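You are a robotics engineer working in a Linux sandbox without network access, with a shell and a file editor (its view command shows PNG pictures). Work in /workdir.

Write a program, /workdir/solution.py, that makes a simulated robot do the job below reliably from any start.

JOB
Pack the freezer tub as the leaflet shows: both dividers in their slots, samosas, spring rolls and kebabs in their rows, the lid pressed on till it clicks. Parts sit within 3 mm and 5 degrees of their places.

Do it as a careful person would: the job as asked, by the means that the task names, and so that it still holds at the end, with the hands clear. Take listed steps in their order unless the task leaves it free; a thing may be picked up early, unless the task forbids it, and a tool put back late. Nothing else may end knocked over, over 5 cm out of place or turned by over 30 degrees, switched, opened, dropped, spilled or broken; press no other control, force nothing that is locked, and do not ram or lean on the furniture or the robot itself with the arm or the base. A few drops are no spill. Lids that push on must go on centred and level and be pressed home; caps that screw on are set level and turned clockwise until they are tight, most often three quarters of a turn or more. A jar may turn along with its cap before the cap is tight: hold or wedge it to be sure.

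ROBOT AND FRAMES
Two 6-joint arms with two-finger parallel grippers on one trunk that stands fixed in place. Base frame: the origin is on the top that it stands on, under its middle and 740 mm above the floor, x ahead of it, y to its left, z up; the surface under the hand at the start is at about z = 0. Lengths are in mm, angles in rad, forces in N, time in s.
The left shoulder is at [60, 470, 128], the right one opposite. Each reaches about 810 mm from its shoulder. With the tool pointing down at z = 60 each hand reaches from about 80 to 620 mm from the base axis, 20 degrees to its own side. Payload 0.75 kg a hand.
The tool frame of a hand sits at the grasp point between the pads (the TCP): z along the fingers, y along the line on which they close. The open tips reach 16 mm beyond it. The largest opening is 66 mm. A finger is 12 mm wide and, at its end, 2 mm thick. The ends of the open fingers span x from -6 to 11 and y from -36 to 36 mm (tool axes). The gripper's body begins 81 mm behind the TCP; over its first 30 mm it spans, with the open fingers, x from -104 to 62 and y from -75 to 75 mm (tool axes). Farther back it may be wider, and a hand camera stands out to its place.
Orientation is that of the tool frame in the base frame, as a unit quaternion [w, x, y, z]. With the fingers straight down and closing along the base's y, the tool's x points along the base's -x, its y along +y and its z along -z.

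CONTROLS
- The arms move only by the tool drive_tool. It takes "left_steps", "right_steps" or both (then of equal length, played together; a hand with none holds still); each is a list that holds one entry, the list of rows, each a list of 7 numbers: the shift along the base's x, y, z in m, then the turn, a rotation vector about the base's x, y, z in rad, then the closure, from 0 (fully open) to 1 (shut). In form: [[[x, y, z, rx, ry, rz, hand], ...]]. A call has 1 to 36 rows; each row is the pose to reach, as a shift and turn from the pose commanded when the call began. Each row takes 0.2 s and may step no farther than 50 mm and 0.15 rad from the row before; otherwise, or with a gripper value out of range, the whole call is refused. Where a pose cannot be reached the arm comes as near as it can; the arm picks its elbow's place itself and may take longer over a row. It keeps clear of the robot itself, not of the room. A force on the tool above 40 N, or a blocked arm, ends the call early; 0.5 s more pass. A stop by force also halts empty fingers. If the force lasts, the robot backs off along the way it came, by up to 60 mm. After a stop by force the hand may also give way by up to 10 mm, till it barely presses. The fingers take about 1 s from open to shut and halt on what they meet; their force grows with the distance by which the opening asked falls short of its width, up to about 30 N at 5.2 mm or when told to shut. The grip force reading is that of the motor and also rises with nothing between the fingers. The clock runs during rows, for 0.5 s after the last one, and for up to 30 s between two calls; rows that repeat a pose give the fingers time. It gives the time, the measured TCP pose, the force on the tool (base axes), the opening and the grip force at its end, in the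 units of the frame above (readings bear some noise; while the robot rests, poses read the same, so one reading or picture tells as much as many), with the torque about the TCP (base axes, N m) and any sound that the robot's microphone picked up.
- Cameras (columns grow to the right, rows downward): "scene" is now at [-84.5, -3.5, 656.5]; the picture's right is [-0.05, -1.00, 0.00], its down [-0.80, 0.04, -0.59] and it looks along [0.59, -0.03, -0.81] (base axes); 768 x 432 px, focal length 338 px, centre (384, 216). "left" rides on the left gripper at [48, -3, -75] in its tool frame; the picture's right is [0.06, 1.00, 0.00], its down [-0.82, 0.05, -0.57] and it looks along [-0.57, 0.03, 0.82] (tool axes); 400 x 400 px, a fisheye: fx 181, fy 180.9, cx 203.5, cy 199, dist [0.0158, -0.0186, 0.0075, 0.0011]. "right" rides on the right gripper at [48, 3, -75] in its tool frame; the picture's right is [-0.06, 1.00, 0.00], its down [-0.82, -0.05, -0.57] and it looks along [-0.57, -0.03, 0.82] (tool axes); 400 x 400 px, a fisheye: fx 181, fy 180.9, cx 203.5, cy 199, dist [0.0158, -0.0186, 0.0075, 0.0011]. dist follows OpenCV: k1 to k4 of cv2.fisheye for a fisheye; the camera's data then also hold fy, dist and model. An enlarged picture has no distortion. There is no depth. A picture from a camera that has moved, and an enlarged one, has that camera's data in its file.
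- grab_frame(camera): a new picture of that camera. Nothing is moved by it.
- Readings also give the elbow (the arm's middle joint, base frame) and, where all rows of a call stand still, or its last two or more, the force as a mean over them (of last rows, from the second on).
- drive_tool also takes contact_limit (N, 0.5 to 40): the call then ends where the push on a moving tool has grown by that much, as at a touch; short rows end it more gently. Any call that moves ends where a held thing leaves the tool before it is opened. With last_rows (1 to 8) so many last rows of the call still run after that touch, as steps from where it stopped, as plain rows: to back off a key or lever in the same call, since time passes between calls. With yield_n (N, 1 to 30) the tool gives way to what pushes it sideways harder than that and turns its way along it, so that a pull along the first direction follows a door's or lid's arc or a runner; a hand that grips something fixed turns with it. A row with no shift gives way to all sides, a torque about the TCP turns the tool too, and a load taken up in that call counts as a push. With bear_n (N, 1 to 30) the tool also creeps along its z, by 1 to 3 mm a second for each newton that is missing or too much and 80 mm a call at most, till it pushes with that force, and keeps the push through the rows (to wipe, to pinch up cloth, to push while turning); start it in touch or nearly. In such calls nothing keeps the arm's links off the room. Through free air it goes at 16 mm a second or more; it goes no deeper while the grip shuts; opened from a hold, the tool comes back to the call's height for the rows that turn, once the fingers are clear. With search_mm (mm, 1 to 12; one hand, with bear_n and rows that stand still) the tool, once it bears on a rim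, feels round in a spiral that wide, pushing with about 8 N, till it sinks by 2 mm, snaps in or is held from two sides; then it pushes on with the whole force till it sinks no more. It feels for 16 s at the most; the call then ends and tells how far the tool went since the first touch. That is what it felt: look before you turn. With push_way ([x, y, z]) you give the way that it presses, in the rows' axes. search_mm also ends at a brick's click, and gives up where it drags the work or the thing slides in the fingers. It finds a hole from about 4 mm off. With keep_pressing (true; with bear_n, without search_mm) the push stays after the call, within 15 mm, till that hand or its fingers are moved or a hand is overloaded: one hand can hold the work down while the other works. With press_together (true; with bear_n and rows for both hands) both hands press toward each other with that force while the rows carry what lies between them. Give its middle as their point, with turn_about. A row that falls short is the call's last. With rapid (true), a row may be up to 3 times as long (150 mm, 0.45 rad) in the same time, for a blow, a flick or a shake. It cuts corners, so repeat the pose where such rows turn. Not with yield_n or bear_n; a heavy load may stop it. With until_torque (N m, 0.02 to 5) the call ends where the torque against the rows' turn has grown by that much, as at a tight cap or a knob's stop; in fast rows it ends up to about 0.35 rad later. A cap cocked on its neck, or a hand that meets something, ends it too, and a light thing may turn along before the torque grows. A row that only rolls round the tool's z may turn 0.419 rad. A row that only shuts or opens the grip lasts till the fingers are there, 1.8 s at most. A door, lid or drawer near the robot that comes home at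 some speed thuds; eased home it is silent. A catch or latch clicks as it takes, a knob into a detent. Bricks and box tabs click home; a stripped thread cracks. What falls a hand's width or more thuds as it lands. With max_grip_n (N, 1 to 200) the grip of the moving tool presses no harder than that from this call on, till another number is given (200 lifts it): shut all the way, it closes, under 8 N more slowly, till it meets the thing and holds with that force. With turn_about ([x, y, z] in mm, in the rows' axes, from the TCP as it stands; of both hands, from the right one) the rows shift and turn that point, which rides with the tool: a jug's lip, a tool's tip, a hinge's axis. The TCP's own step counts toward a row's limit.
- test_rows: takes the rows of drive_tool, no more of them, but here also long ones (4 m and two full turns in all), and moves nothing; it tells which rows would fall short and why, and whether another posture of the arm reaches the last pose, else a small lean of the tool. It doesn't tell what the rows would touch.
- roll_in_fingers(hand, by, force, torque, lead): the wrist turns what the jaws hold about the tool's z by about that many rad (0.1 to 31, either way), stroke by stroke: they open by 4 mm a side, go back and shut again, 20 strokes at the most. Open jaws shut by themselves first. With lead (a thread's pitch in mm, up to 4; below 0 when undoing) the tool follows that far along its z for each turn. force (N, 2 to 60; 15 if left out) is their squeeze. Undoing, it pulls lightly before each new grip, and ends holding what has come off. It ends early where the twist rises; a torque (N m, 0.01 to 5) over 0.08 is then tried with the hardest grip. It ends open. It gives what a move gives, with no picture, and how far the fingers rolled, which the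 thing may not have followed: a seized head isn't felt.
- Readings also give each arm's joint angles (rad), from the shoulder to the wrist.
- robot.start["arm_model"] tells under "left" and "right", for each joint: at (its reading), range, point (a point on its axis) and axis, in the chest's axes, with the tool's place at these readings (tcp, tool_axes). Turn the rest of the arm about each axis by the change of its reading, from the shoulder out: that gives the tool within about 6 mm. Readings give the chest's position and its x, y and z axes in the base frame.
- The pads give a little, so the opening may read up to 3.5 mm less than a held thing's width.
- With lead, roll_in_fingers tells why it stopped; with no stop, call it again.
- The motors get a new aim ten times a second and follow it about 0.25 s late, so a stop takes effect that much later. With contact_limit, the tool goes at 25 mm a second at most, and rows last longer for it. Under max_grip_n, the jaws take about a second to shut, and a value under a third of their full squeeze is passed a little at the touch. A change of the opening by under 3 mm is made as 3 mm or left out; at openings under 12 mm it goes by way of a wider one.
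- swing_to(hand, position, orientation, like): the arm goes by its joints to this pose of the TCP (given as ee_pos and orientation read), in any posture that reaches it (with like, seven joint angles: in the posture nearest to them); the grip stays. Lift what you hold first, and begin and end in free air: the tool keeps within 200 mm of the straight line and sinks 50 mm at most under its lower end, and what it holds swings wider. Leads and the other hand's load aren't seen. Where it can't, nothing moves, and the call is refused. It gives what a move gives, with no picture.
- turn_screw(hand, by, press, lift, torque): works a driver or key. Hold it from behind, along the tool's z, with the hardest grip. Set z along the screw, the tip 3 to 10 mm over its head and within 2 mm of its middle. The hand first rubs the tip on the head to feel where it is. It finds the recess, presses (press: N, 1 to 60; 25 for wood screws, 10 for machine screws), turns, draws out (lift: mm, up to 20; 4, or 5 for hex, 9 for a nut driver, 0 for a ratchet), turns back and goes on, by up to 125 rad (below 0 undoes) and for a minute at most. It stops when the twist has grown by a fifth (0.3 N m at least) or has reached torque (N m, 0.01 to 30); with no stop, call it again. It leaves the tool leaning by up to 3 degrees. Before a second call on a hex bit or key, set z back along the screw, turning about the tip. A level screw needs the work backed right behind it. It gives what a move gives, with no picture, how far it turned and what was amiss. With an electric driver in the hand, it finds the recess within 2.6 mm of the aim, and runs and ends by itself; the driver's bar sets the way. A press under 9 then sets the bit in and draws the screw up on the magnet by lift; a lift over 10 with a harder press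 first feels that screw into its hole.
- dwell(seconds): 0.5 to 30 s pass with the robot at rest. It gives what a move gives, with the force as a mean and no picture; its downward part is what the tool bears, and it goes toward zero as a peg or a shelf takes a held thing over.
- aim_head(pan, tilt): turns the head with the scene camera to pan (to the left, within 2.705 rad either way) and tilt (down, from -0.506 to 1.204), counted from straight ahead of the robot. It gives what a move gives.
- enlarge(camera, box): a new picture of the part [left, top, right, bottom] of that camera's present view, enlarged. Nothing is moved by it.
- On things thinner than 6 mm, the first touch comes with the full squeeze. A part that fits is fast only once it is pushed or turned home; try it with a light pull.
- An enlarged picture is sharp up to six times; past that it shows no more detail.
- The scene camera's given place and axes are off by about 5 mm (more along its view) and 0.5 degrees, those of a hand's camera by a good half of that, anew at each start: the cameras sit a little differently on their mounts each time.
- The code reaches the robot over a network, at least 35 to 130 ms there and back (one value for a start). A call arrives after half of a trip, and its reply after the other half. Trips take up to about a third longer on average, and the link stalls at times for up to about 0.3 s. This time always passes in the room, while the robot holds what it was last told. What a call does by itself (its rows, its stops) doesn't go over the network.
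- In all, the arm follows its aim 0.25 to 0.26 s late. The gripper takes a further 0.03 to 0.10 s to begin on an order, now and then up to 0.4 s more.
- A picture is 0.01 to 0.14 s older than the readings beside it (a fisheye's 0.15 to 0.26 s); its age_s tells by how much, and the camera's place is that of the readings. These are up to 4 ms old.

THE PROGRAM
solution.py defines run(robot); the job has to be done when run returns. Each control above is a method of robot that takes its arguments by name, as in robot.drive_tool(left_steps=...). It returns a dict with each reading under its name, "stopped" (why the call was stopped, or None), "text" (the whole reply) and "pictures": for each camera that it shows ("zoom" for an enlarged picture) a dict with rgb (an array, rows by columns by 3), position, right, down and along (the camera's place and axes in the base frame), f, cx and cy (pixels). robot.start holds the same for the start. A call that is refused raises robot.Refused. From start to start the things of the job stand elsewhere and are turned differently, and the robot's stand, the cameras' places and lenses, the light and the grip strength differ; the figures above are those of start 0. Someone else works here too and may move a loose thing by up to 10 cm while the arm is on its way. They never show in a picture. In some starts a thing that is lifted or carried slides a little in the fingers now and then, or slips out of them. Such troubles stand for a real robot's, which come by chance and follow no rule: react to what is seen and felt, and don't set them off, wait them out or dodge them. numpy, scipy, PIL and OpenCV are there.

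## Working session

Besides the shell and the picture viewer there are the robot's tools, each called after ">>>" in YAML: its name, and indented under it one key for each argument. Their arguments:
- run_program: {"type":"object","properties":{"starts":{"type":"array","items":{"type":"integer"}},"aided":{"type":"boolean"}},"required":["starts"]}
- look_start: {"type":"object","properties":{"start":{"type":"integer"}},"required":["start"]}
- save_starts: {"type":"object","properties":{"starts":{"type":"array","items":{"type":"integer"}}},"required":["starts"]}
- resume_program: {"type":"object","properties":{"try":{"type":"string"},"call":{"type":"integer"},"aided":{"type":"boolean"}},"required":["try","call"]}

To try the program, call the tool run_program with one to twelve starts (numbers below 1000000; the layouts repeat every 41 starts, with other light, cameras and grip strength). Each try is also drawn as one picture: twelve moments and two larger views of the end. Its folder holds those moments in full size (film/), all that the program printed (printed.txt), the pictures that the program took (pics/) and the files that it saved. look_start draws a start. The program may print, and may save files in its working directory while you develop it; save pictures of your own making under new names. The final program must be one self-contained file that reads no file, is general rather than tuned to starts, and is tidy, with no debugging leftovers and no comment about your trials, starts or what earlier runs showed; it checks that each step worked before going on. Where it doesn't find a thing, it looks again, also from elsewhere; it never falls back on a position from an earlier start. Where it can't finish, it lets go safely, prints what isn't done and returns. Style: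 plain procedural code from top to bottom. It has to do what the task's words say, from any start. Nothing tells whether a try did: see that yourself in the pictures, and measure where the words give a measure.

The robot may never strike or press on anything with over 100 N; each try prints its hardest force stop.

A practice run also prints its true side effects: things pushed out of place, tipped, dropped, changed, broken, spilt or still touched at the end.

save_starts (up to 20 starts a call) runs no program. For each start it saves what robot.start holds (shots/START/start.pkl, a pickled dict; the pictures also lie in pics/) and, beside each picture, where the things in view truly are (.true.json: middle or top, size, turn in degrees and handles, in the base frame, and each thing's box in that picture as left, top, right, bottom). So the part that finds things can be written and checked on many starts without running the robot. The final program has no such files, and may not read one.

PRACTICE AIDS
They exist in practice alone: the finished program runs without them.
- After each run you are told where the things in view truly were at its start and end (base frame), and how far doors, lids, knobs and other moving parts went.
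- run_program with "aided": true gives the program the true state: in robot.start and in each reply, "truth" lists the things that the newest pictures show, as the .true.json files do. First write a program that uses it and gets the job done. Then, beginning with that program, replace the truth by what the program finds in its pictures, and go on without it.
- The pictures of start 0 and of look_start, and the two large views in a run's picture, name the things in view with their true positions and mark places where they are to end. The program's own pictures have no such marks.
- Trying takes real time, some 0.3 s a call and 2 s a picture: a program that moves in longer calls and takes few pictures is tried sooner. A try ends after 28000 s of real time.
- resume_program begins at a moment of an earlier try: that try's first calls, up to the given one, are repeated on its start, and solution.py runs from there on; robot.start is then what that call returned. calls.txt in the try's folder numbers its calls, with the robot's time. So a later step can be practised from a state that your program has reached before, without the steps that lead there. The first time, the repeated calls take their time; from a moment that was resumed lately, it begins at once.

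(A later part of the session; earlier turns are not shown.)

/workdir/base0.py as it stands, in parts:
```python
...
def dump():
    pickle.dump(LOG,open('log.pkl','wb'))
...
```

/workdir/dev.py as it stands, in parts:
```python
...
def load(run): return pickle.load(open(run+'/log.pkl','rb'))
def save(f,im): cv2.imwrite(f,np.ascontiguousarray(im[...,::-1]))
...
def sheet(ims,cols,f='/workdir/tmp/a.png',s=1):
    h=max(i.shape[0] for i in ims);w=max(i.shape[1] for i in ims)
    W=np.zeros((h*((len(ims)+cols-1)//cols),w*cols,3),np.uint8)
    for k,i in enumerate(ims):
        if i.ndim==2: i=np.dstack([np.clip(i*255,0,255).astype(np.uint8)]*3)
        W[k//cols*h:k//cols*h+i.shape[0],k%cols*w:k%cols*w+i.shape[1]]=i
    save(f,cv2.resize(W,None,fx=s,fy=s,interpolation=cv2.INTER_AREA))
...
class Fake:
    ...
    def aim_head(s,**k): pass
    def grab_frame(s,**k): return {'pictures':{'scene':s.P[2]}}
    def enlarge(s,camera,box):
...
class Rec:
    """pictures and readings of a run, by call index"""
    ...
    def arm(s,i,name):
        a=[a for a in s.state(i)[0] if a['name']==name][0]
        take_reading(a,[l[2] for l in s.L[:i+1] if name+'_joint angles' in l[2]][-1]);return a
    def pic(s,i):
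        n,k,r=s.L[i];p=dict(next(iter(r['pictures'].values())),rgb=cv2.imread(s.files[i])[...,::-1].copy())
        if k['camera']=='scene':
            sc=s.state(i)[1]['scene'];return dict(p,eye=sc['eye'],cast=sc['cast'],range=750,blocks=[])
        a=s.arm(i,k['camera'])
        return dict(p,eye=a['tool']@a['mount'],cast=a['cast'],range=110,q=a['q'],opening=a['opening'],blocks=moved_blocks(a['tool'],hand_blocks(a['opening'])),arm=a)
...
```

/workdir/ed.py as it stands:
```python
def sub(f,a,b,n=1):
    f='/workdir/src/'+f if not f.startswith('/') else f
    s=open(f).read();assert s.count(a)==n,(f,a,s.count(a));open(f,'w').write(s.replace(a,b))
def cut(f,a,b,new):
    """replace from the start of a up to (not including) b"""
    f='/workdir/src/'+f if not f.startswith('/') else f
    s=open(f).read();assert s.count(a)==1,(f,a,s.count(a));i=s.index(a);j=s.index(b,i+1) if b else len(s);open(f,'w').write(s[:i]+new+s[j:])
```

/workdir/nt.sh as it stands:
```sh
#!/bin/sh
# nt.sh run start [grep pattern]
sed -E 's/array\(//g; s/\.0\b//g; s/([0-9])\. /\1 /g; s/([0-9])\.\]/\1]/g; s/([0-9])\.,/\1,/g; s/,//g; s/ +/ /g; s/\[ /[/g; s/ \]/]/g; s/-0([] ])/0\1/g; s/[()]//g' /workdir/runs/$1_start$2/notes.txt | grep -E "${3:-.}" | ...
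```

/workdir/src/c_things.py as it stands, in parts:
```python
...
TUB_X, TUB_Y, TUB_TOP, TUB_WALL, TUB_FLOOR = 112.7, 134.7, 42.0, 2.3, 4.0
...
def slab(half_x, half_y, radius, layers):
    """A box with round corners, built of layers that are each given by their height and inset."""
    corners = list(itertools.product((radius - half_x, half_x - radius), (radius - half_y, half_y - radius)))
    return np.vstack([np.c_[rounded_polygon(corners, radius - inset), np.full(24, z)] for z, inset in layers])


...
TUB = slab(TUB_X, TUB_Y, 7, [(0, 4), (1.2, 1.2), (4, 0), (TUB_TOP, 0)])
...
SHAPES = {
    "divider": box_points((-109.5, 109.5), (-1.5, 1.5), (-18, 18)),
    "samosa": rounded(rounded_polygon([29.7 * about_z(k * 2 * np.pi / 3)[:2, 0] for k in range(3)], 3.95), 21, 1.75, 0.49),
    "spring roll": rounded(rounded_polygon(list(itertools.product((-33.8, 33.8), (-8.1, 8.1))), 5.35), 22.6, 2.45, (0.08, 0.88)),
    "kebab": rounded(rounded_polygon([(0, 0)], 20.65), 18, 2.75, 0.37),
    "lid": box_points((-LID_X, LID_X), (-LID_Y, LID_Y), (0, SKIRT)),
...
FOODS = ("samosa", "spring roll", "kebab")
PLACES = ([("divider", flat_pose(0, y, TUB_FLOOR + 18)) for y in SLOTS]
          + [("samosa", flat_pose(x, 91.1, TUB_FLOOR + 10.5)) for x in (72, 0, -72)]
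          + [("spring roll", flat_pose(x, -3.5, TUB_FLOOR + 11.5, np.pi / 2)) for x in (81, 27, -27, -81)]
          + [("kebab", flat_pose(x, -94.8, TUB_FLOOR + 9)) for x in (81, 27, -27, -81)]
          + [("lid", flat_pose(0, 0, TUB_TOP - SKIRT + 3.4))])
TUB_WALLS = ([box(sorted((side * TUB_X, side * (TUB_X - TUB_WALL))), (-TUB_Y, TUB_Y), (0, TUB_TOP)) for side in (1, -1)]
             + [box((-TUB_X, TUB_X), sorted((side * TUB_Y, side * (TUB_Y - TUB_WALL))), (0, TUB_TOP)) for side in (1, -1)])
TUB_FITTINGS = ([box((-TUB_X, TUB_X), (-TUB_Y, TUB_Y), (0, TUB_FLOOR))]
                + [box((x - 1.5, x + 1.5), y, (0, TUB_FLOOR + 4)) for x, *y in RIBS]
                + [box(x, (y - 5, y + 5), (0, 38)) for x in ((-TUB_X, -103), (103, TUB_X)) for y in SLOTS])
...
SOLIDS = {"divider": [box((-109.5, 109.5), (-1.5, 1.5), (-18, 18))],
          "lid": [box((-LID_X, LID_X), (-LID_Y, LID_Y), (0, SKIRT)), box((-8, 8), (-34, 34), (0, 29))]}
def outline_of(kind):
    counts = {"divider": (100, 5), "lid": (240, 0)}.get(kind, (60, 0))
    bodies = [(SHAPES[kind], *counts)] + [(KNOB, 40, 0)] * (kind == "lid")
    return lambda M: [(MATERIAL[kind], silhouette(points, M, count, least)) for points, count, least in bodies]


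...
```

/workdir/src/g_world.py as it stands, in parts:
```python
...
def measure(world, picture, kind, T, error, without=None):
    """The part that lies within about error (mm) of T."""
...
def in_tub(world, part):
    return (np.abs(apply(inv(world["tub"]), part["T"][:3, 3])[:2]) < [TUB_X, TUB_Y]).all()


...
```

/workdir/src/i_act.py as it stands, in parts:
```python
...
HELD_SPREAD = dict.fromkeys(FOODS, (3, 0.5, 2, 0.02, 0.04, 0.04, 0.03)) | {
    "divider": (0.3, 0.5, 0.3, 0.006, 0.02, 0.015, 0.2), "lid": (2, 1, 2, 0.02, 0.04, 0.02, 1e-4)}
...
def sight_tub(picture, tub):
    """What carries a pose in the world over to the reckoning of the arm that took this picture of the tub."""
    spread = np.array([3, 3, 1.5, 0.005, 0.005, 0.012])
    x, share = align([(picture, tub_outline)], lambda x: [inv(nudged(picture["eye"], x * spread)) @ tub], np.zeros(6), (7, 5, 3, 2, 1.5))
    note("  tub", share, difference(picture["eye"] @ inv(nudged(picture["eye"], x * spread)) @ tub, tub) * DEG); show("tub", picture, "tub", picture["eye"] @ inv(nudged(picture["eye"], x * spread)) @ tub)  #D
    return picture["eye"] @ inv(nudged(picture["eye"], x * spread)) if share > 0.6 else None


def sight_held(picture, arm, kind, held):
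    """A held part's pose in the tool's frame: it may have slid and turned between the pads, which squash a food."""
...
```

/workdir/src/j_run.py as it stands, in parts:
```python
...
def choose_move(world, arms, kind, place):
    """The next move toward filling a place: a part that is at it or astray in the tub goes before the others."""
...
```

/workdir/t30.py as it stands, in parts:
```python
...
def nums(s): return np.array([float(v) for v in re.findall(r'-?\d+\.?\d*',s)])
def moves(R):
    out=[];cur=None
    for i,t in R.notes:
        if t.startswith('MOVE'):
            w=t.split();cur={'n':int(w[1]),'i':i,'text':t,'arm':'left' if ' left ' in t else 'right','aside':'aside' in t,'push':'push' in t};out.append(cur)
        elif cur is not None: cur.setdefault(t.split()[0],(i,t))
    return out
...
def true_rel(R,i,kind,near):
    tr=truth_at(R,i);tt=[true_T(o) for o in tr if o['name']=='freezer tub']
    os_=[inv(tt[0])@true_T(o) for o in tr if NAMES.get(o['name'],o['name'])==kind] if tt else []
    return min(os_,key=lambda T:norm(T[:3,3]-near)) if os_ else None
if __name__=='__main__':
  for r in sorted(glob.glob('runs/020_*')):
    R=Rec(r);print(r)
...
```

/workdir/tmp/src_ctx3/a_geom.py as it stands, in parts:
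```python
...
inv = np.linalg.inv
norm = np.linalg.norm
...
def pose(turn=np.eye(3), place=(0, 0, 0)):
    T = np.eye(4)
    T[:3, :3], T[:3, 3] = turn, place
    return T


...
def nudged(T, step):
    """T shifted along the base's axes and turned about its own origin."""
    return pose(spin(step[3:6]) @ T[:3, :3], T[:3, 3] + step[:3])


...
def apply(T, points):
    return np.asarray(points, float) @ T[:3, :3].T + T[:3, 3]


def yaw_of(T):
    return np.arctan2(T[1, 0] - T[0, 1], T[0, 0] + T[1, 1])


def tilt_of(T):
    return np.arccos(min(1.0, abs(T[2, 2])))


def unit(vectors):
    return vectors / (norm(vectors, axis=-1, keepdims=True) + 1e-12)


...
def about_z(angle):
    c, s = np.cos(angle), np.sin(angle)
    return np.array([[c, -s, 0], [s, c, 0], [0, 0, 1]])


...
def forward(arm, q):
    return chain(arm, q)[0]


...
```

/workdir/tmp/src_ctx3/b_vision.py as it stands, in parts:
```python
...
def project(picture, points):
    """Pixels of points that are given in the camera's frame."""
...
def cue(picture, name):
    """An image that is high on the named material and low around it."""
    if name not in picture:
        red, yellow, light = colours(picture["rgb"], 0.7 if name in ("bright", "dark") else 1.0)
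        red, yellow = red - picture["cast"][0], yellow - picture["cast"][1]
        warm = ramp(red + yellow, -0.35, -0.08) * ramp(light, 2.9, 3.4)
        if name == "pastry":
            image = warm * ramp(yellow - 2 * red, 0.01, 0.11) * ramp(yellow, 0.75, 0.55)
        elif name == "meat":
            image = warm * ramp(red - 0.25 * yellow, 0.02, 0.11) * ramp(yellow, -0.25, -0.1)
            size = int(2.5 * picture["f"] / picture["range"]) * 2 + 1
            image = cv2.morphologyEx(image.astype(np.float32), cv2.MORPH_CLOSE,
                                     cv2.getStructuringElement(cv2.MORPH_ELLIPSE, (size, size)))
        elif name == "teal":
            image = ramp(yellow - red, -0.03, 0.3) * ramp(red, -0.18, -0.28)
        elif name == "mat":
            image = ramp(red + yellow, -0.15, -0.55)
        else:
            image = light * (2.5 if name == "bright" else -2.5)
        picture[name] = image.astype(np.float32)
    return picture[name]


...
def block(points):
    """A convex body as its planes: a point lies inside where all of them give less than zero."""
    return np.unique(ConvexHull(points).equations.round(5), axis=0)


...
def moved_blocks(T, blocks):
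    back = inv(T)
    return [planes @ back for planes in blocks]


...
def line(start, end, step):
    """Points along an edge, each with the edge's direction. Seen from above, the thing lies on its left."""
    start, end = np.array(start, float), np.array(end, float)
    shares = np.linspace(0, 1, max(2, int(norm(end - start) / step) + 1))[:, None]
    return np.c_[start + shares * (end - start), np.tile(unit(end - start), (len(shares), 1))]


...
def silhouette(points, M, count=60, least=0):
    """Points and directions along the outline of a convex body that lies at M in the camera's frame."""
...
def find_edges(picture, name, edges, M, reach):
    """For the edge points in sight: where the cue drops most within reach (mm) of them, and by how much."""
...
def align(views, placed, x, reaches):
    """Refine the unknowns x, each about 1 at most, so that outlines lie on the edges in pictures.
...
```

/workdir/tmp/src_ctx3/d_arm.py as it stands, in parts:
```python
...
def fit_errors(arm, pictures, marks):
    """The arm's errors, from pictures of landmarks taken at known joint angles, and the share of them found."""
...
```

```bash
cd /workdir; ./nt.sh 020 4 | awk '$1>=343 && $1<=409'| cut -c1-120; ./nt.sh 020 4 | awk '$1>=609 && $1<=628'| cut -c1-120;  ./nt.sh 020 10 | awk '$1>=728 && $1<=747'| cut -c1-120; ./nt.sh 020 10 | awk '$1>=335 && $1<=369'| cut -c1-120; ./nt.sh 020 0 | awk '$1>=440 && $1<=456 || $1>=585 && $1<=593'| cut -c1-120; grep -h calibrated runs/020*/notes.txt | cut -c1-120
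```

```text
 343 = 6 true [1 -0.5 0.5 -1] 0 scene [1.5 -0.9 -0.3 -0.2] 0.97 hand [0.7 0.2 -1.1 0.1]
 343 MOVE 7 spring roll left from [396.8 339.6 23] cost 1.94 drop 1 lean 24
 345 seen 1 [1.7 -0.7 0.4 0.1 0 -0.4]
 351 approach [-0.5 0.1 -0.2 0.2 0 -0.2]
 352 gripped 24 of 26.52 3.2
 357 held 0.95 [-0.1 0.2 -0.7 0 0.2 -0.1] 24
 357 tub 0.55 [-1.2 0.7 0.9 0 0 0]
 363 held 0.98 [1.5 -0.2 1.8 -0.2 0.6 -0.2] 24
 363 tub 0.58 [-1.4 0.5 0.2 0 0 0]
 376 = 7 true [55 -0.5 0.5 -1] 0 scene [55.4 -0.9 -0.3 0] 0.95 hand [54.7 0.2 -1.1 0.1]
 376 MOVE 7 spring roll left from [398.3 339.8 23] cost 1.99 drop 1 lean 16
 378 seen 0.98 [1.5 -0.7 0.4 0.2 0.1 -0.2]
 382 approach [-0.2 0.7 -0.5 0.4 0.2 -0.1]
 383 gripped 23.8 of 26.52 2.6
 388 held 0.91 [-0.2 0 -0.9 0 1 -0.2] 23.8
 388 tub 0.54 [-0.6 0 0.5 0 0 0]
 395 held 0.95 [0.9 0.1 2.1 0.1 0.2 0.1] 23.8
 395 tub 0.6 [0.2 -0.4 0.3 0 0 0]
 399 STOPPED stopped in row 9 left hand: the held thing left the tool; the commanded pose is now the measured one
 399 SOUND thud
 399 SHORT []
 409 = 7 true [55 -0.5 0.5 -1] 0 scene [56.1 -0.5 -0.3 0.4] 1 hand None
 409 MOVE 5 spring roll right from [487 -53.3 27.3] cost 3.27 drop 1 lean 14
 609 = 10 true [0 -1.2 0 0] 0 scene [0.7 -1.3 -0.4 0] 0.8 hand [-0.2 -0.6 0.3 0]
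 609 MOVE 11 kebab right from [155.5 211.7 9.4] cost 7.81 drop 1 lean 32
 612 seen 1 [-2.9 -1 2.4 -0.1 0.1 0]
 618 approach [1.4 -0.2 0.4 0 -0.2 -0.1]
 619 gripped 38.8 of 40.95 3.2
 621 STOPPED stopped in row 7 right hand: the held thing left the tool; the commanded pose is now the measured one
 621 SHORT []
 628 = 11 true [54 -1.2 0 0] 0 scene [55.2 -0.8 -0.3 0] 0.93 hand None
 628 MOVE 11 kebab right from [108.4 174.3 9.4] cost 3.41 drop 1 lean 24
 728 = 11 true [0 -1.2 0 0] 0 scene [1.4 -1.8 -0.6 0] 0.87 hand [0.2 -0.4 -0.3 0]
 728 MOVE 12 kebab left from [469.6 123.5 20.7] cost 4.96 drop 2 lean 0 aside
 731 seen 0.95 [0.7 -1.6 0 0.1 -0.3 0]
 737 approach [1 0.4 0.9 0.1 -0.4 0]
 738 gripped 38.9 of 40.95 4.4
 740 STOPPED stopped in row 20 left hand: the held thing left the tool; the commanded pose is now the measured one
 740 SHORT []
 747 = 12 true [54 -1.2 0 0] 0 scene [55.3 -1.7 -0.5 0] 0.83 hand [54.2 -0.4 -0.3 0]
 747 MOVE 10 kebab right from [436.9 -198.3 24.7] cost 1 drop 1 lean 0
 335 = 5 true [-119 374.5 -3.5 87] 0 scene [-118.1 374.1 -4.6 87.1] 0.97 hand None
 335 MOVE 5 spring roll right from [105.4 0.5 10.9] cost 3.69 drop 1 lean 14
 338 seen 0.95 [-2.5 -3.2 0.6 -0.3 0.2 0.7]
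 344 approach [-0.6 -0.6 0.6 0 0.3 0]
 345 gripped 23.1 of 27.04 12.5
 351 held 0.89 [0.1 -0.2 0.1 0 0.4 0] 23.3
 351 tub 0.97 [-0.5 1.3 0.4 0.1 0 -0.3]
 357 release [-0.1 -0.6 -0.9 -0.3 -0.1 -0.1] tilt 0.3 [0.3 0.9 -1.6]
 361 tub 0.97 [-0.8 1 0.1 0.1 0 -0.2]
 362 inspect 1 [1.4 1.1 -2.4 -0.1 0 -0.4]
 369 = 5 true [1 -0.5 0.5 -1] 0 scene [3.4 -0.5 -0.2 -1.7] 1 hand None
 369 MOVE 5 spring roll right from [490.9 -106.3 27.3] cost 3.09 drop 1 lean 14
 440 = 9 true [-1.7 -0.6 0 0] 0 scene [-0.4 -0.4 -0.6 0] 0.73 hand [-0.7 0.1 -2.3 0]
 440 MOVE 10 kebab left from [383.2 192.6 20.7] cost 0 drop 2 lean 0 aside
 443 seen 0.98 [0.3 -1.1 0.5 0.1 -0.2 0]
 447 approach [0.4 -0.1 0.3 0 -0.2 0.2]
 448 gripped 0 of 40.95 17.8
 456 = 10 true [52.3 -0.6 0 0] 0 scene [53.5 -0.5 -0.4 0] 0.85 hand None
 456 MOVE 10 kebab left from [234.5 278.4 20.6] cost 0 drop 2 lean 0 aside
 585 = 12 true [-1.7 -0.8 0 0] 0 scene [-1.8 0 -0.1 0] 0.86 hand [0.2 0.3 -2.3 0]
 585 MOVE 13 lid right from [378.6 -298.2 12] cost 0.65 drop 0 lean 8
 587 seen 0.55 [-2 -0.7 -1.8 0.3 0.6 -0.2]
 593 = 13 true [-28.8 -276.5 -33.9 89] 0 scene [-29.9 -275.6 -34.4 88.8] 1 hand None
 593 MOVE 13 lid right from [378.6 -298.2 12] cost 0.73 drop 0 lean 0
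  41 left calibrated 0.8 tub moved [ 0. -0.] [ 0.3  0.3 -0.4 -0.3 -1.3 -1.7]
  71 right calibrated 0.84 tub moved [-0.  0.] [-0.  -0.9  0.4  1.5  1.1 -0.2]
  41 left calibrated 0.9 tub moved [ 0. -0.] [ 1.3 -0.2  0.1 -3.2  1.  -2.3]
  72 right calibrated 0.87 tub moved [-0.  0.] [ 1.2  0.1 -0.  -1.6  1.8  0. ]
  41 left calibrated 0.83 tub moved [ 0. -0.] [-2.4  0.8  0.2  5.2 -0.4 -0. ]
  71 right calibrated 0.82 tub moved [0. 0.] [ 1.2 -0.2  0.8 -4.1 -0.5  0.7]
  41 left calibrated 0.5 tub moved [0. 0.] [-1.2  0.   1.4 -3.1 -2.   0.7]
  71 left calibrated 0.83 tub moved [-0. -0.] [ 2.6 -0.4 -0.2 -5.6 -0.8  3. ]
 101 right calibrated 0.82 tub moved [0. 0.] [-0.5 -0.1 -0.6  4.4 -1.8 -0.4]
  41 left calibrated 0.83 tub moved [ 0. -0.] [-0.2  0.6 -0.1 -0.  -1.3 -2.2]
  71 right calibrated 0.85 tub moved [-0.  0.] [ 0.6  0.   0.1 -0.2  0.1  1.4]
  41 left calibrated 0.86 tub moved [-0.  -0.1] [-0.5  0.5  0.3  2.3 -1.   2.4]
  72 right calibrated 0.86 tub moved [0. 0.] [ 0.9  0.1 -0.2 -1.  -0.2 -0.9]
```

```bash
cd /workdir; python - <<'E'
from dev import *
R=Rec('runs/020_start0')
for i in range(441,452): print(i,R.L[i][0],[(o['centre']) for o in R.L[i][2].get('truth',[]) if o['name']=='kebab' and o['centre'][1]>0 and o['centre'][0]>260 and o['centre'][0]<440], R.L[i][2].get('left_gripper_width'))
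ims=[cv2.imread(f)[...,::-1] for f in ['runs/020_start0/v0587_seen.jpg','runs/020_start4/v0357_tub.jpg','runs/020_start4/v0357_held.jpg']+sorted(glob.glob('runs/020_start0/v059*_seen.jpg'))]
sheet(ims,4)
E
```

```text
441 drive_tool [[385.0, 187.0, 21.0]] 65.9
442 drive_tool [[385.0, 187.0, 21.0]] 65.9
443 enlarge [[385.0, 187.0, 21.0]] None
444 drive_tool [[385.0, 187.0, 21.0]] 50.0
445 drive_tool [] 50.0
446 drive_tool [] 50.0
447 drive_tool [] 50.0
448 drive_tool [] 0.0
449 drive_tool [] 49.4
450 drive_tool [] 49.4
451 drive_tool [] 49.4
```

View /workdir/tmp/a.png

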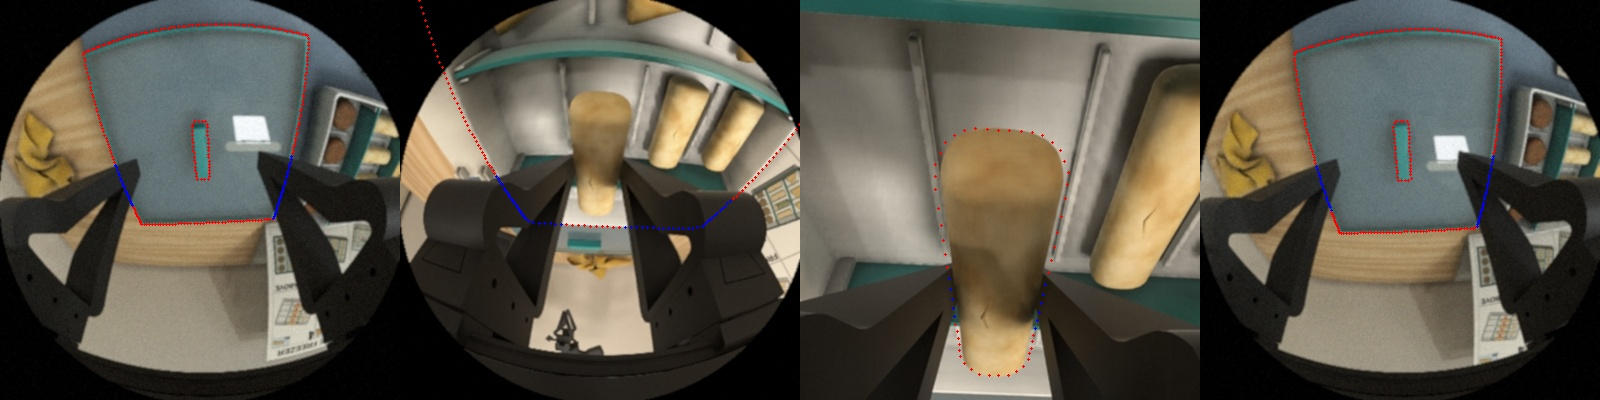

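```bash
cd /workdir; cat > t31.py <<'E'
# offline replay of calibration and of the look before placing a food
from dev import *
from t30 import moves,nums,true_rel
import os,multiprocessing as mp
note=show=lambda *a:None
import dev;dev.note=dev.show=note;dev.DEG=np.ones(6)
def prep(r):
    f=r+'/prep.pkl'
    if os.path.exists(f): return pickle.load(open(f,'rb'))
    R=Rec(r);out=[]
    for m in moves(R):
        if 'release' not in m or m['aside'] or m['push']: continue
        arms,world=R.state(m['i']);kind,place=PLACES[m['n']]
        mv=choose_move(world,arms,kind,place)
        if mv is None or mv['arm']['name']!=m['arm'] or abs(mv['cost']-nums(m['text'])[4])>0.02: continue
        ih=m['held'][0];A=true_rel(R,ih,kind,place[:3,3]+[0,0,48])
        if A is None: continue
        out.append(dict(m,kind=kind,start=mv['start'],grasp=mv['grasp'],goal=mv['goal'],k=[p is mv['part'] for p in world['parts']].index(True),true=A))
    pickle.dump(out,open(f,'wb'));return out
def recal(R):
    arms,world=R.state(0);new={}
    ends={t.split()[0]:i for i,t in R.notes if 'calibrated' in t}
    for a in arms:
        idx=[i for i in R.files if i<=ends[a['name']] and R.L[i][1]['camera']==a['name'] and R.L[i][0]=='grab_frame'][-9:]
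        a['errors'],share=fit_errors(a,[dict(R.pic(i),eye=forward(a['name'],R.pic(i)['q'])@a['mount'] if 0 else R.pic(i)['eye']) for i in idx],[(tub_outline,world['tub']),(mat_outline,world['mat'])])
        new[a['name']]=a['errors']
    return new
def one(r):
    R=Rec(r);rows=[]
    if RECAL:
        new=recal(R);st=R.state
        def state(i):
            arms,w=st(i)
            for a in arms: a['errors']=new[a['name']]
            return arms,w
        R.state=state
    for m in prep(r):
        arms,world=R.state(m['i']);part=world['parts'][m['k']];kind=m['kind'];T=m['start']
        seen=measure(world,R.pic(m['seen'][0]),kind,T,9,part)['T']
        T=pose(about_z(0 if kind=='kebab' else yaw_of(seen)-yaw_of(T))@T[:3,:3],seen[:3,3])
        held=inv(R.arm(m['gripped'][0],m['arm'])['tool'])@T;held[1,3]=inv(m['grasp']['tool'])[1,3]
        ih=m['held'][0];close,pic=R.pic(ih),R.pic(ih-1);arm=close['arm'];h0=held
        held,s1=sight_held(close,arm,kind,held)
        pic['blocks']+=[block(apply(arm['tool']@held,SHAPES[kind]))]
        world['parts'].pop(m['k'])
        shift=SIGHT(pic,world)
        if shift is None: print('none',r,ih);continue
        e=(inv(shift@world['tub'])@arm['tool']@held-m['true'])[:3,3]
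        ray=unit((arm['tool']@held-pic['eye'])[:3,3]*[1,1,0])
        e0=(inv(world['tub'])@arm['tool']@held-m['true'])[:3,3]
        rows.append(np.r_[FOODS.index(kind),e,e@ray,np.degrees(tilt_of(m['grasp']['tool'])),e0,(seen-m['start'])[2,3],(held-h0)[:3,3],int(r.split('start')[1]),ih])
    return rows
def evaluate(label,pat='runs/020_*'):
    with mp.Pool(2) as p: A=np.vstack(sum(p.map(one,sorted(glob.glob(pat))),[]))
    print(label,len(A))
    for k in range(3):
        B=A[A[:,0]==k];print('  ',FOODS[k][:6],'rms',np.sqrt((B[:,1:4]**2).mean(0)),'max',round(norm(B[:,1:3],axis=1).max(),1),'mean z,along',B[:,3:5].mean(0),'blind rms',np.sqrt((B[:,6:9]**2).mean(0)),'seen z',B[:,9].mean().round(1),'held',B[:,10:13].mean(0))
    return A
RECAL=False
SIGHT=lambda pic,world:sight_tub(pic,world['tub'])
if __name__=='__main__': exec(sys.argv[1])
E
time python t31.py "evaluate('as is')"
```

```text
as is 78
   samosa rms [1.08 1.5  1.25] max 3.2 mean z,along [-0.46  1.21] blind rms [1.17 1.43 1.17] seen z -0.4 held [ 0.11 -0.12 -0.79]
   spring rms [0.63 1.36 1.04] max 3.2 mean z,along [-0.69  1.05] blind rms [0.92 1.35 0.95] seen z 0.1 held [ 0.31 -0.01 -0.34]
   kebab rms [1.05 1.   0.89] max 3.4 mean z,along [-0.48  1.08] blind rms [1.42 0.9  0.82] seen z 0.5 held [-0.18  0.    0.07]
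real	0m42.777s
user	1m18.875s
sys	0m0.270s
```

```bash
cd /workdir; python - <<'E'
from ed import *
sub('b_vision.py','''        else:
            image = light * (2.5 if name == "bright" else -2.5)
''','''        else:
            image = np.exp(light) / cv2.GaussianBlur(np.exp(light), (0, 0), 10) * (2.5 if name == "bright" else -2.5)
''')
E
time python t31.py "evaluate('linear');RECAL=True;evaluate('linear recal')"
```

```text
linear 78
   samosa rms [0.93 1.3  1.12] max 2.9 mean z,along [-0.32  0.99] blind rms [1.17 1.43 1.17] seen z -0.4 held [ 0.11 -0.12 -0.79]
   spring rms [0.65 1.42 0.99] max 3.2 mean z,along [-0.6   1.13] blind rms [0.92 1.35 0.95] seen z 0.1 held [ 0.31 -0.01 -0.34]
   kebab rms [1.04 0.94 0.84] max 3.3 mean z,along [-0.41  1.01] blind rms [1.42 0.9  0.82] seen z 0.5 held [-0.18  0.    0.07]
linear recal 78
   samosa rms [0.92 1.28 1.07] max 2.8 mean z,along [-0.29  0.96] blind rms [1.15 1.3  1.03] seen z -0.3 held [ 0.09 -0.12 -0.76]
   spring rms [0.64 1.21 0.94] max 2.4 mean z,along [-0.54  0.93] blind rms [0.97 1.18 0.87] seen z 0.2 held [ 0.32 -0.02 -0.32]
   kebab rms [0.99 0.91 0.82] max 3.1 mean z,along [-0.35  0.94] blind rms [1.28 0.83 0.73] seen z 0.7 held [-0.17  0.01  0.06]
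real	0m13.726s
user	0m25.908s
sys	0m0.693s
```

```bash
cd /workdir; cat > tmp/e1.py <<'E'
def sight2(picture,world,spread,div=True,tubw=True):
    tub=world['tub'];spread=np.array(spread)
    foods=[block(apply(p['T'],SHAPES[p['kind']])) for p in world['parts'] if p['kind'] in FOODS and in_tub(world,p)]
    cue(picture,'teal');views=[(picture,tub_outline)];Ts=[tub]
    if div:
        for kind,place in PLACES[:2]:
            other=[b for k,pl in PLACES[:2] if pl is not place for b in moved_blocks(tub@pl,SOLIDS['divider'])]
            views.append((dict(picture,blocks=picture['blocks']+foods+other+moved_blocks(tub,TUB_WALLS+TUB_FITTINGS[-4:])),outline_of('divider')));Ts.append(tub@place)
    x,share=align(views,lambda x:[inv(nudged(picture['eye'],x*spread))@T for T in Ts],np.zeros(6),(7,5,3,2,1.5))
    return picture['eye']@inv(nudged(picture['eye'],x*spread))
RECAL=True
for sp,div in (([3,3,1.5,.005,.005,.012],1),([3,3,3,.02,.02,.02],0),([3,3,3,.02,.02,.02],1)):
    SIGHT=lambda p,w:sight2(p,w,sp,div);A=evaluate(str((sp,div)))
np.save('tmp/A.npy',A)
E
time python t31.py "exec(open('tmp/e1.py').read())"
```

```text
([3, 3, 1.5, 0.005, 0.005, 0.012], 1) 78
   samosa rms [1.02 1.28 0.8 ] max 2.6 mean z,along [-0.09  0.82] blind rms [1.15 1.3  1.03] seen z -0.3 held [ 0.09 -0.12 -0.76]
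   spring rms [0.78 0.63 1.06] max 1.5 mean z,along [-0.58  0.11] blind rms [0.97 1.18 0.87] seen z 0.2 held [ 0.32 -0.02 -0.32]
   kebab rms [1.19 0.64 0.96] max 2.6 mean z,along [-0.63  0.91] blind rms [1.28 0.83 0.73] seen z 0.7 held [-0.17  0.01  0.06]
([3, 3, 3, 0.02, 0.02, 0.02], 0) 78
   samosa rms [1.05 1.28 1.12] max 2.9 mean z,along [-0.39  0.99] blind rms [1.15 1.3  1.03] seen z -0.3 held [ 0.09 -0.12 -0.76]
   spring rms [0.68 1.33 0.99] max 3.8 mean z,along [-0.59  1.02] blind rms [0.97 1.18 0.87] seen z 0.2 held [ 0.32 -0.02 -0.32]
   kebab rms [1.08 0.99 0.91] max 3.5 mean z,along [-0.41  0.98] blind rms [1.28 0.83 0.73] seen z 0.7 held [-0.17  0.01  0.06]
([3, 3, 3, 0.02, 0.02, 0.02], 1) 78
   samosa rms [1.35 1.32 0.99] max 3.4 mean z,along [-0.1   0.75] blind rms [1.15 1.3  1.03] seen z -0.3 held [ 0.09 -0.12 -0.76]
   spring rms [1.98 0.7  2.38] max 8.0 mean z,along [-0.46 -0.02] blind rms [0.97 1.18 0.87] seen z 0.2 held [ 0.32 -0.02 -0.32]
   kebab rms [1.26 0.71 1.05] max 2.6 mean z,along [-0.71  0.92] blind rms [1.28 0.83 0.73] seen z 0.7 held [-0.17  0.01  0.06]
real	0m36.188s
user	1m7.726s
sys	0m1.806s
```

```bash
cd /workdir; sed -i 's/,int(r.split(.start.)\[1\]),ih\])/,int(r.split("start")[1]),ih,e@(inv(world["tub"])@arm["tool"])[:3,:3],m["n"],SIDE[m["arm"]],np.degrees(yaw_of(arm["tool"]@np.diag([-1,1,-1,1])))])/' t31.py; sed -i '/^for sp,div/,$d' tmp/e1.py; cat > tmp/e2.py <<'E'
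exec(open('tmp/e1.py').read())
SIGHT=lambda p,w:sight2(p,w,[3,3,1.5,.005,.005,.012],1);A=evaluate('')
np.set_printoptions(precision=1)
for k in (0,2):
    B=A[A[:,0]==k]
    for b in B[np.lexsort((B[:,18],B[:,19]))]: print(k,int(b[13]),int(b[14]),'n',int(b[18]),'LR'[int(b[19]<0)],'yaw',int(b[20]),'lean',int(b[5]),'e',b[1:4],'tool',b[15:18],'held',b[10:13])
E
python t31.py "exec(open('tmp/e2.py').read())" | sed -E 's/ +/ /g; s/\[ /[/g; s/ \]/]/g; s/\. / /g; s/\.\]/]/g'
```

```text
 78
 samosa rms [1.02 1.28 0.8] max 2.6 mean z,along [-0.09 0.82] blind rms [1.15 1.3 1.03] seen z -0.3 held [0.09 -0.12 -0.76]
 spring rms [0.78 0.63 1.06] max 1.5 mean z,along [-0.58 0.11] blind rms [0.97 1.18 0.87] seen z 0.2 held [0.32 -0.02 -0.32]
 kebab rms [1.19 0.64 0.96] max 2.6 mean z,along [-0.63 0.91] blind rms [1.28 0.83 0.73] seen z 0.7 held [-0.17 0.01 0.06]
0 10 237 n 3 R yaw 90 lean 0 e [-1.8 -0 0.1] tool [0 1.8 -0.1] held [-0.7 0.3 -0.7]
0 10 294 n 4 R yaw 89 lean 0 e [1.1 -1.1 0.6] tool [1.1 -1.1 -0.6] held [0.5 0.6 -0.8]
0 0 170 n 2 L yaw -88 lean 8 e [0 -0.4 -0] tool [-0.4 0 0.1] held [-0.6 -0.1 -0.2]
0 10 151 n 2 L yaw -90 lean 24 e [1.1 -0.6 0.4] tool [-0.7 1.1 -0.1] held [0.5 -0.1 -1.5]
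0 15 183 n 2 L yaw -90 lean 0 e [0.7 -0.2 -1.6] tool [-0.2 0.7 1.6] held [0.8 -0.2 -0.9]
0 2 182 n 2 L yaw -89 lean 0 e [0.6 -1.3 1] tool [-1.3 0.5 -1] held [0.3 -0.4 -0.3]
0 4 154 n 2 L yaw 90 lean 8 e [-0.2 0.3 -1.6] tool [-0.5 0.2 1.6] held [0.8 0.7 0.3]
0 8 144 n 2 L yaw -90 lean 24 e [1.2 0.2 0.7] tool [-0.1 1.3 -0.7] held [0.2 -0 -0.4]
0 0 222 n 3 L yaw 91 lean 0 e [0.6 0.8 0.7] tool [-0.8 -0.6 -0.7] held [-0 0.6 -2.1]
0 15 241 n 3 L yaw -90 lean 0 e [0.6 -2.5 -0.8] tool [-2.5 0.6 0.8] held [0.3 -0.3 -0]
0 2 235 n 3 L yaw -89 lean 0 e [-0.1 -0.7 0.8] tool [-0.7 -0.1 -0.8] held [-0.7 -0.3 0.7]
0 4 209 n 3 L yaw -90 lean 0 e [0.5 -1.2 -0.7] tool [-1.2 0.5 0.8] held [-0.4 -0.3 -0.6]
0 8 202 n 3 L yaw -90 lean 15 e [2.1 -1.6 -0.2] tool [-1.4 2.1 0.6] held [-0.5 -0.2 -0.9]
0 0 282 n 4 L yaw -88 lean 0 e [0.8 0.1 0.1] tool [0.1 0.8 -0.1] held [0.3 -0.3 -1.8]
0 15 270 n 4 L yaw -90 lean 0 e [-0.4 -2.5 -0.3] tool [-2.5 -0.4 0.3] held [0.6 -0.5 -0.6]
0 2 265 n 4 L yaw -89 lean 0 e [0.2 -1.4 0.3] tool [-1.4 0.2 -0.3] held [-0.1 -0.6 -0.7]
0 4 240 n 4 L yaw -89 lean 8 e [-0.5 -2.1 -1.2] tool [-2.3 -0.5 0.9] held [0.9 -0.4 -2.5]
0 8 231 n 4 L yaw -90 lean 0 e [2.1 -1.3 0.1] tool [-1.3 2.1 -0.1] held [-0.5 -0.5 -0.7]
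2 0 425 n 9 R yaw 1 lean 0 e [0.7 0.1 -0.9] tool [-0.7 0.1 0.9] held [-0.6 -0.2 2.5]
2 10 651 n 9 R yaw 0 lean 0 e [1.6 0 -0.8] tool [-1.6 0 0.8] held [-0.7 0.2 0.6]
2 15 490 n 9 R yaw 0 lean 0 e [0.7 -0.6 -0.7] tool [-0.7 -0.6 0.7] held [-0.4 0.1 0.5]
2 2 434 n 9 R yaw 0 lean 0 e [2.5 0.6 -0.7] tool [-2.5 0.6 0.7] held [-0.4 -0.1 1.1]
2 4 564 n 9 R yaw 44 lean 17 e [2.1 0.3 -0.9] tool [-1.4 -1.2 1.5] held [0.1 -0.5 -0.3]
2 8 481 n 9 R yaw 0 lean 0 e [1.4 -0.2 -0.5] tool [-1.4 -0.2 0.5] held [-0.2 -0.2 0.1]
2 0 492 n 10 R yaw 61 lean 0 e [0.3 0.9 -1.8] tool [-1 0.2 1.8] held [-1.8 -0.1 1.1]
2 10 682 n 10 R yaw 59 lean 0 e [0.7 0.7 -0.1] tool [-0.9 -0.2 0.1] held [0.2 0.2 -0.1]
2 10 759 n 10 R yaw 60 lean 0 e [1.3 0.2 -1.4] tool [-0.9 -1 1.4] held [0.4 0.1 -0.7]
2 15 547 n 10 R yaw 59 lean 0 e [0.8 0.2 -1.3] tool [-0.6 -0.6 1.3] held [0.1 -0.1 -1.2]
2 2 465 n 10 R yaw 90 lean 23 e [0.7 -0.1 0.3] tool [-0.1 -0.7 -0.3] held [-0.3 0.1 0.9]
2 4 592 n 10 R yaw 89 lean 31 e [0.6 0.6 -0.4] tool [-0.3 -0.6 0.7] held [-0.3 0.1 -0.3]
2 8 512 n 10 R yaw 89 lean 23 e [-0.4 0.8 0.2] tool [-0.8 0.4 0.1] held [-0 -0 -1]
2 10 711 n 11 R yaw 90 lean 23 e [0.2 0.7 0.6] tool [-0.8 -0.2 -0.3] held [-0.4 0 -0.3]
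2 15 604 n 11 R yaw 59 lean 0 e [-0.8 -0.2 -2.4] tool [0.6 0.6 2.4] held [0.4 -0.1 -0.7]
2 4 642 n 11 R yaw 90 lean 23 e [-0.6 0.4 -0.1] tool [-0.3 0.6 0.3] held [0.3 0.4 0.5]
2 8 566 n 11 R yaw 89 lean 31 e [0 -0.3 0.5] tool [-0 -0 -0.6] held [-0.2 -0.2 0.4]
2 0 572 n 12 R yaw 1 lean 0 e [0.9 0.8 -1.6] tool [-0.9 0.8 1.6] held [-0.7 0.1 0.1]
2 10 811 n 12 R yaw 0 lean 0 e [2 -1.4 -1.1] tool [-2 -1.4 1.1] held [-0.1 -0.1 0.2]
2 15 660 n 12 R yaw 0 lean 0 e [0.8 -0.8 -0.2] tool [-0.8 -0.8 0.2] held [0.3 0.2 0.3]
2 2 548 n 12 R yaw 0 lean 0 e [1.4 -0.2 -0.8] tool [-1.4 -0.2 0.8] held [0.1 0 -0]
2 4 692 n 12 R yaw 0 lean 0 e [2 -0.8 -0.4] tool [-2 -0.8 0.4] held [0.2 -0.1 0.6]
2 8 624 n 12 R yaw 0 lean 0 e [1.5 -0.4 -0.6] tool [-1.5 -0.4 0.6] held [-0.1 -0.1 -0.2]
2 15 522 n 10 L yaw -90 lean 32 e [0.1 -1.4 -1.5] tool [-0.4 -0 2] held [-0.3 0.1 -0.6]
2 0 521 n 11 L yaw -88 lean 31 e [0.4 0.7 0.6] tool [0.3 0.4 -0.9] held [0 -0 -0.3]
2 15 575 n 11 L yaw -75 lean 23 e [0.5 -0.7 -0.5] tool [-0.5 0.4 0.8] held [-0.1 0.2 -0.7]
2 2 495 n 11 L yaw -74 lean 23 e [1.6 0.1 -0.5] tool [-0.1 1.6 0.6] held [0.2 -0 -0.8]
```

```bash
cd /workdir; cat > tmp/e3.py <<'E'
exec(open('tmp/e1.py').read())
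import dev
SIGHT=lambda p,w:sight2(p,w,[3,3,1.5,.005,.005,.012],1)
def tubm(dx,dy,dz): dev.TUB=slab(TUB_X+dx,TUB_Y+dy,7,[(0,4),(1.2,1.2),(4,0),(TUB_TOP+dz,0)])
tubm(.5,.5,0);evaluate('inflate .5')
tubm(0,0,.6);evaluate('higher .6')
tubm(0,0,0)
for k in FOODS: dev.HELD_SPREAD[k]=(3,.5,.15,.02,.04,.04,.03)
evaluate('held z tight')
E
python t31.py "exec(open('tmp/e3.py').read())" | sed -E 's/ +/ /g; s/\[ /[/g; s/ \]/]/g; s/\. / /g; s/\.\]/]/g'
```

```text
inflate .5 78
 samosa rms [1.04 1.02 0.86] max 2.3 mean z,along [0.4 0.44] blind rms [1.07 0.93 0.98] seen z -0.1 held [0.09 -0.12 -0.79]
 spring rms [0.9 0.63 0.95] max 1.7 mean z,along [-0.24 0.14] blind rms [1.1 0.89 0.8] seen z 0.6 held [0.33 -0.01 -0.36]
 kebab rms [1.06 0.65 0.68] max 2.6 mean z,along [-0.2 0.57] blind rms [1.11 0.77 0.68] seen z 1.1 held [-0.18 0.01 -0.04]
higher .6 78
 samosa rms [1.05 1.29 0.82] max 2.7 mean z,along [0.19 0.83] blind rms [1.12 1.28 1] seen z -0.1 held [0.07 -0.12 -0.8]
 spring rms [0.8 0.63 0.9] max 1.7 mean z,along [-0.08 0.08] blind rms [1.02 1.23 0.84] seen z 0.6 held [0.29 -0.01 -0.38]
 kebab rms [1.38 0.66 0.9] max 2.7 mean z,along [-0.41 0.94] blind rms [1.27 0.88 0.71] seen z 1.1 held [-0.22 0 -0.03]
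held z tight 78
 samosa rms [1.08 1.57 1.39] max 3.0 mean z,along [-0.8 1.16] blind rms [1.18 1.6 1.61] seen z -0.3 held [-0.23 -0.06 -0.02]
 spring rms [0.88 0.79 1.8] max 2.5 mean z,along [-0.86 0.24] blind rms [1.01 1.35 1.46] seen z 0.2 held [0.28 -0 -0]
 kebab rms [1.15 0.8 1.17] max 2.4 mean z,along [-0.54 0.93] blind rms [1.2 1.05 1.13] seen z 0.7 held [-0.15 0.02 0]
```

```bash
cd /workdir; cat > tmp/e4.py <<'E'
ims=[]
for r,i in (('2',434),('10',811),('15',241),('0',492)):
    R=Rec('runs/020_start'+r);p=R.pic(i-1);w=R.state(i)[1];sh=sight_tub(p,w['tub']);T=sh@w['tub'];M=inv(p['eye'])@T
    f=find_edges(p,'bright',silhouette(TUB,M,240),M,2)
    im=cv2.resize(p['rgb'],None,fx=2,fy=2,interpolation=cv2.INTER_CUBIC)
    at=project(p,apply(M,f[:,:3]));miss=((f[:,3:5]-at)*f[:,5:7]).sum(1)
    for a,o,m,s in zip(at,f[:,5:7],miss,f[:,8]):
        if s>0.15: cv2.line(im,tuple(int(v) for v in (a*2+.5).round()),tuple(int(v) for v in (a*2+.5+o*m*16).round()),(255,0,0),1)
    ims.append(im[:560])
sheet(ims,2)
E
python t31.py "exec(open('tmp/e4.py').read())"
```

```text
(no output)
```

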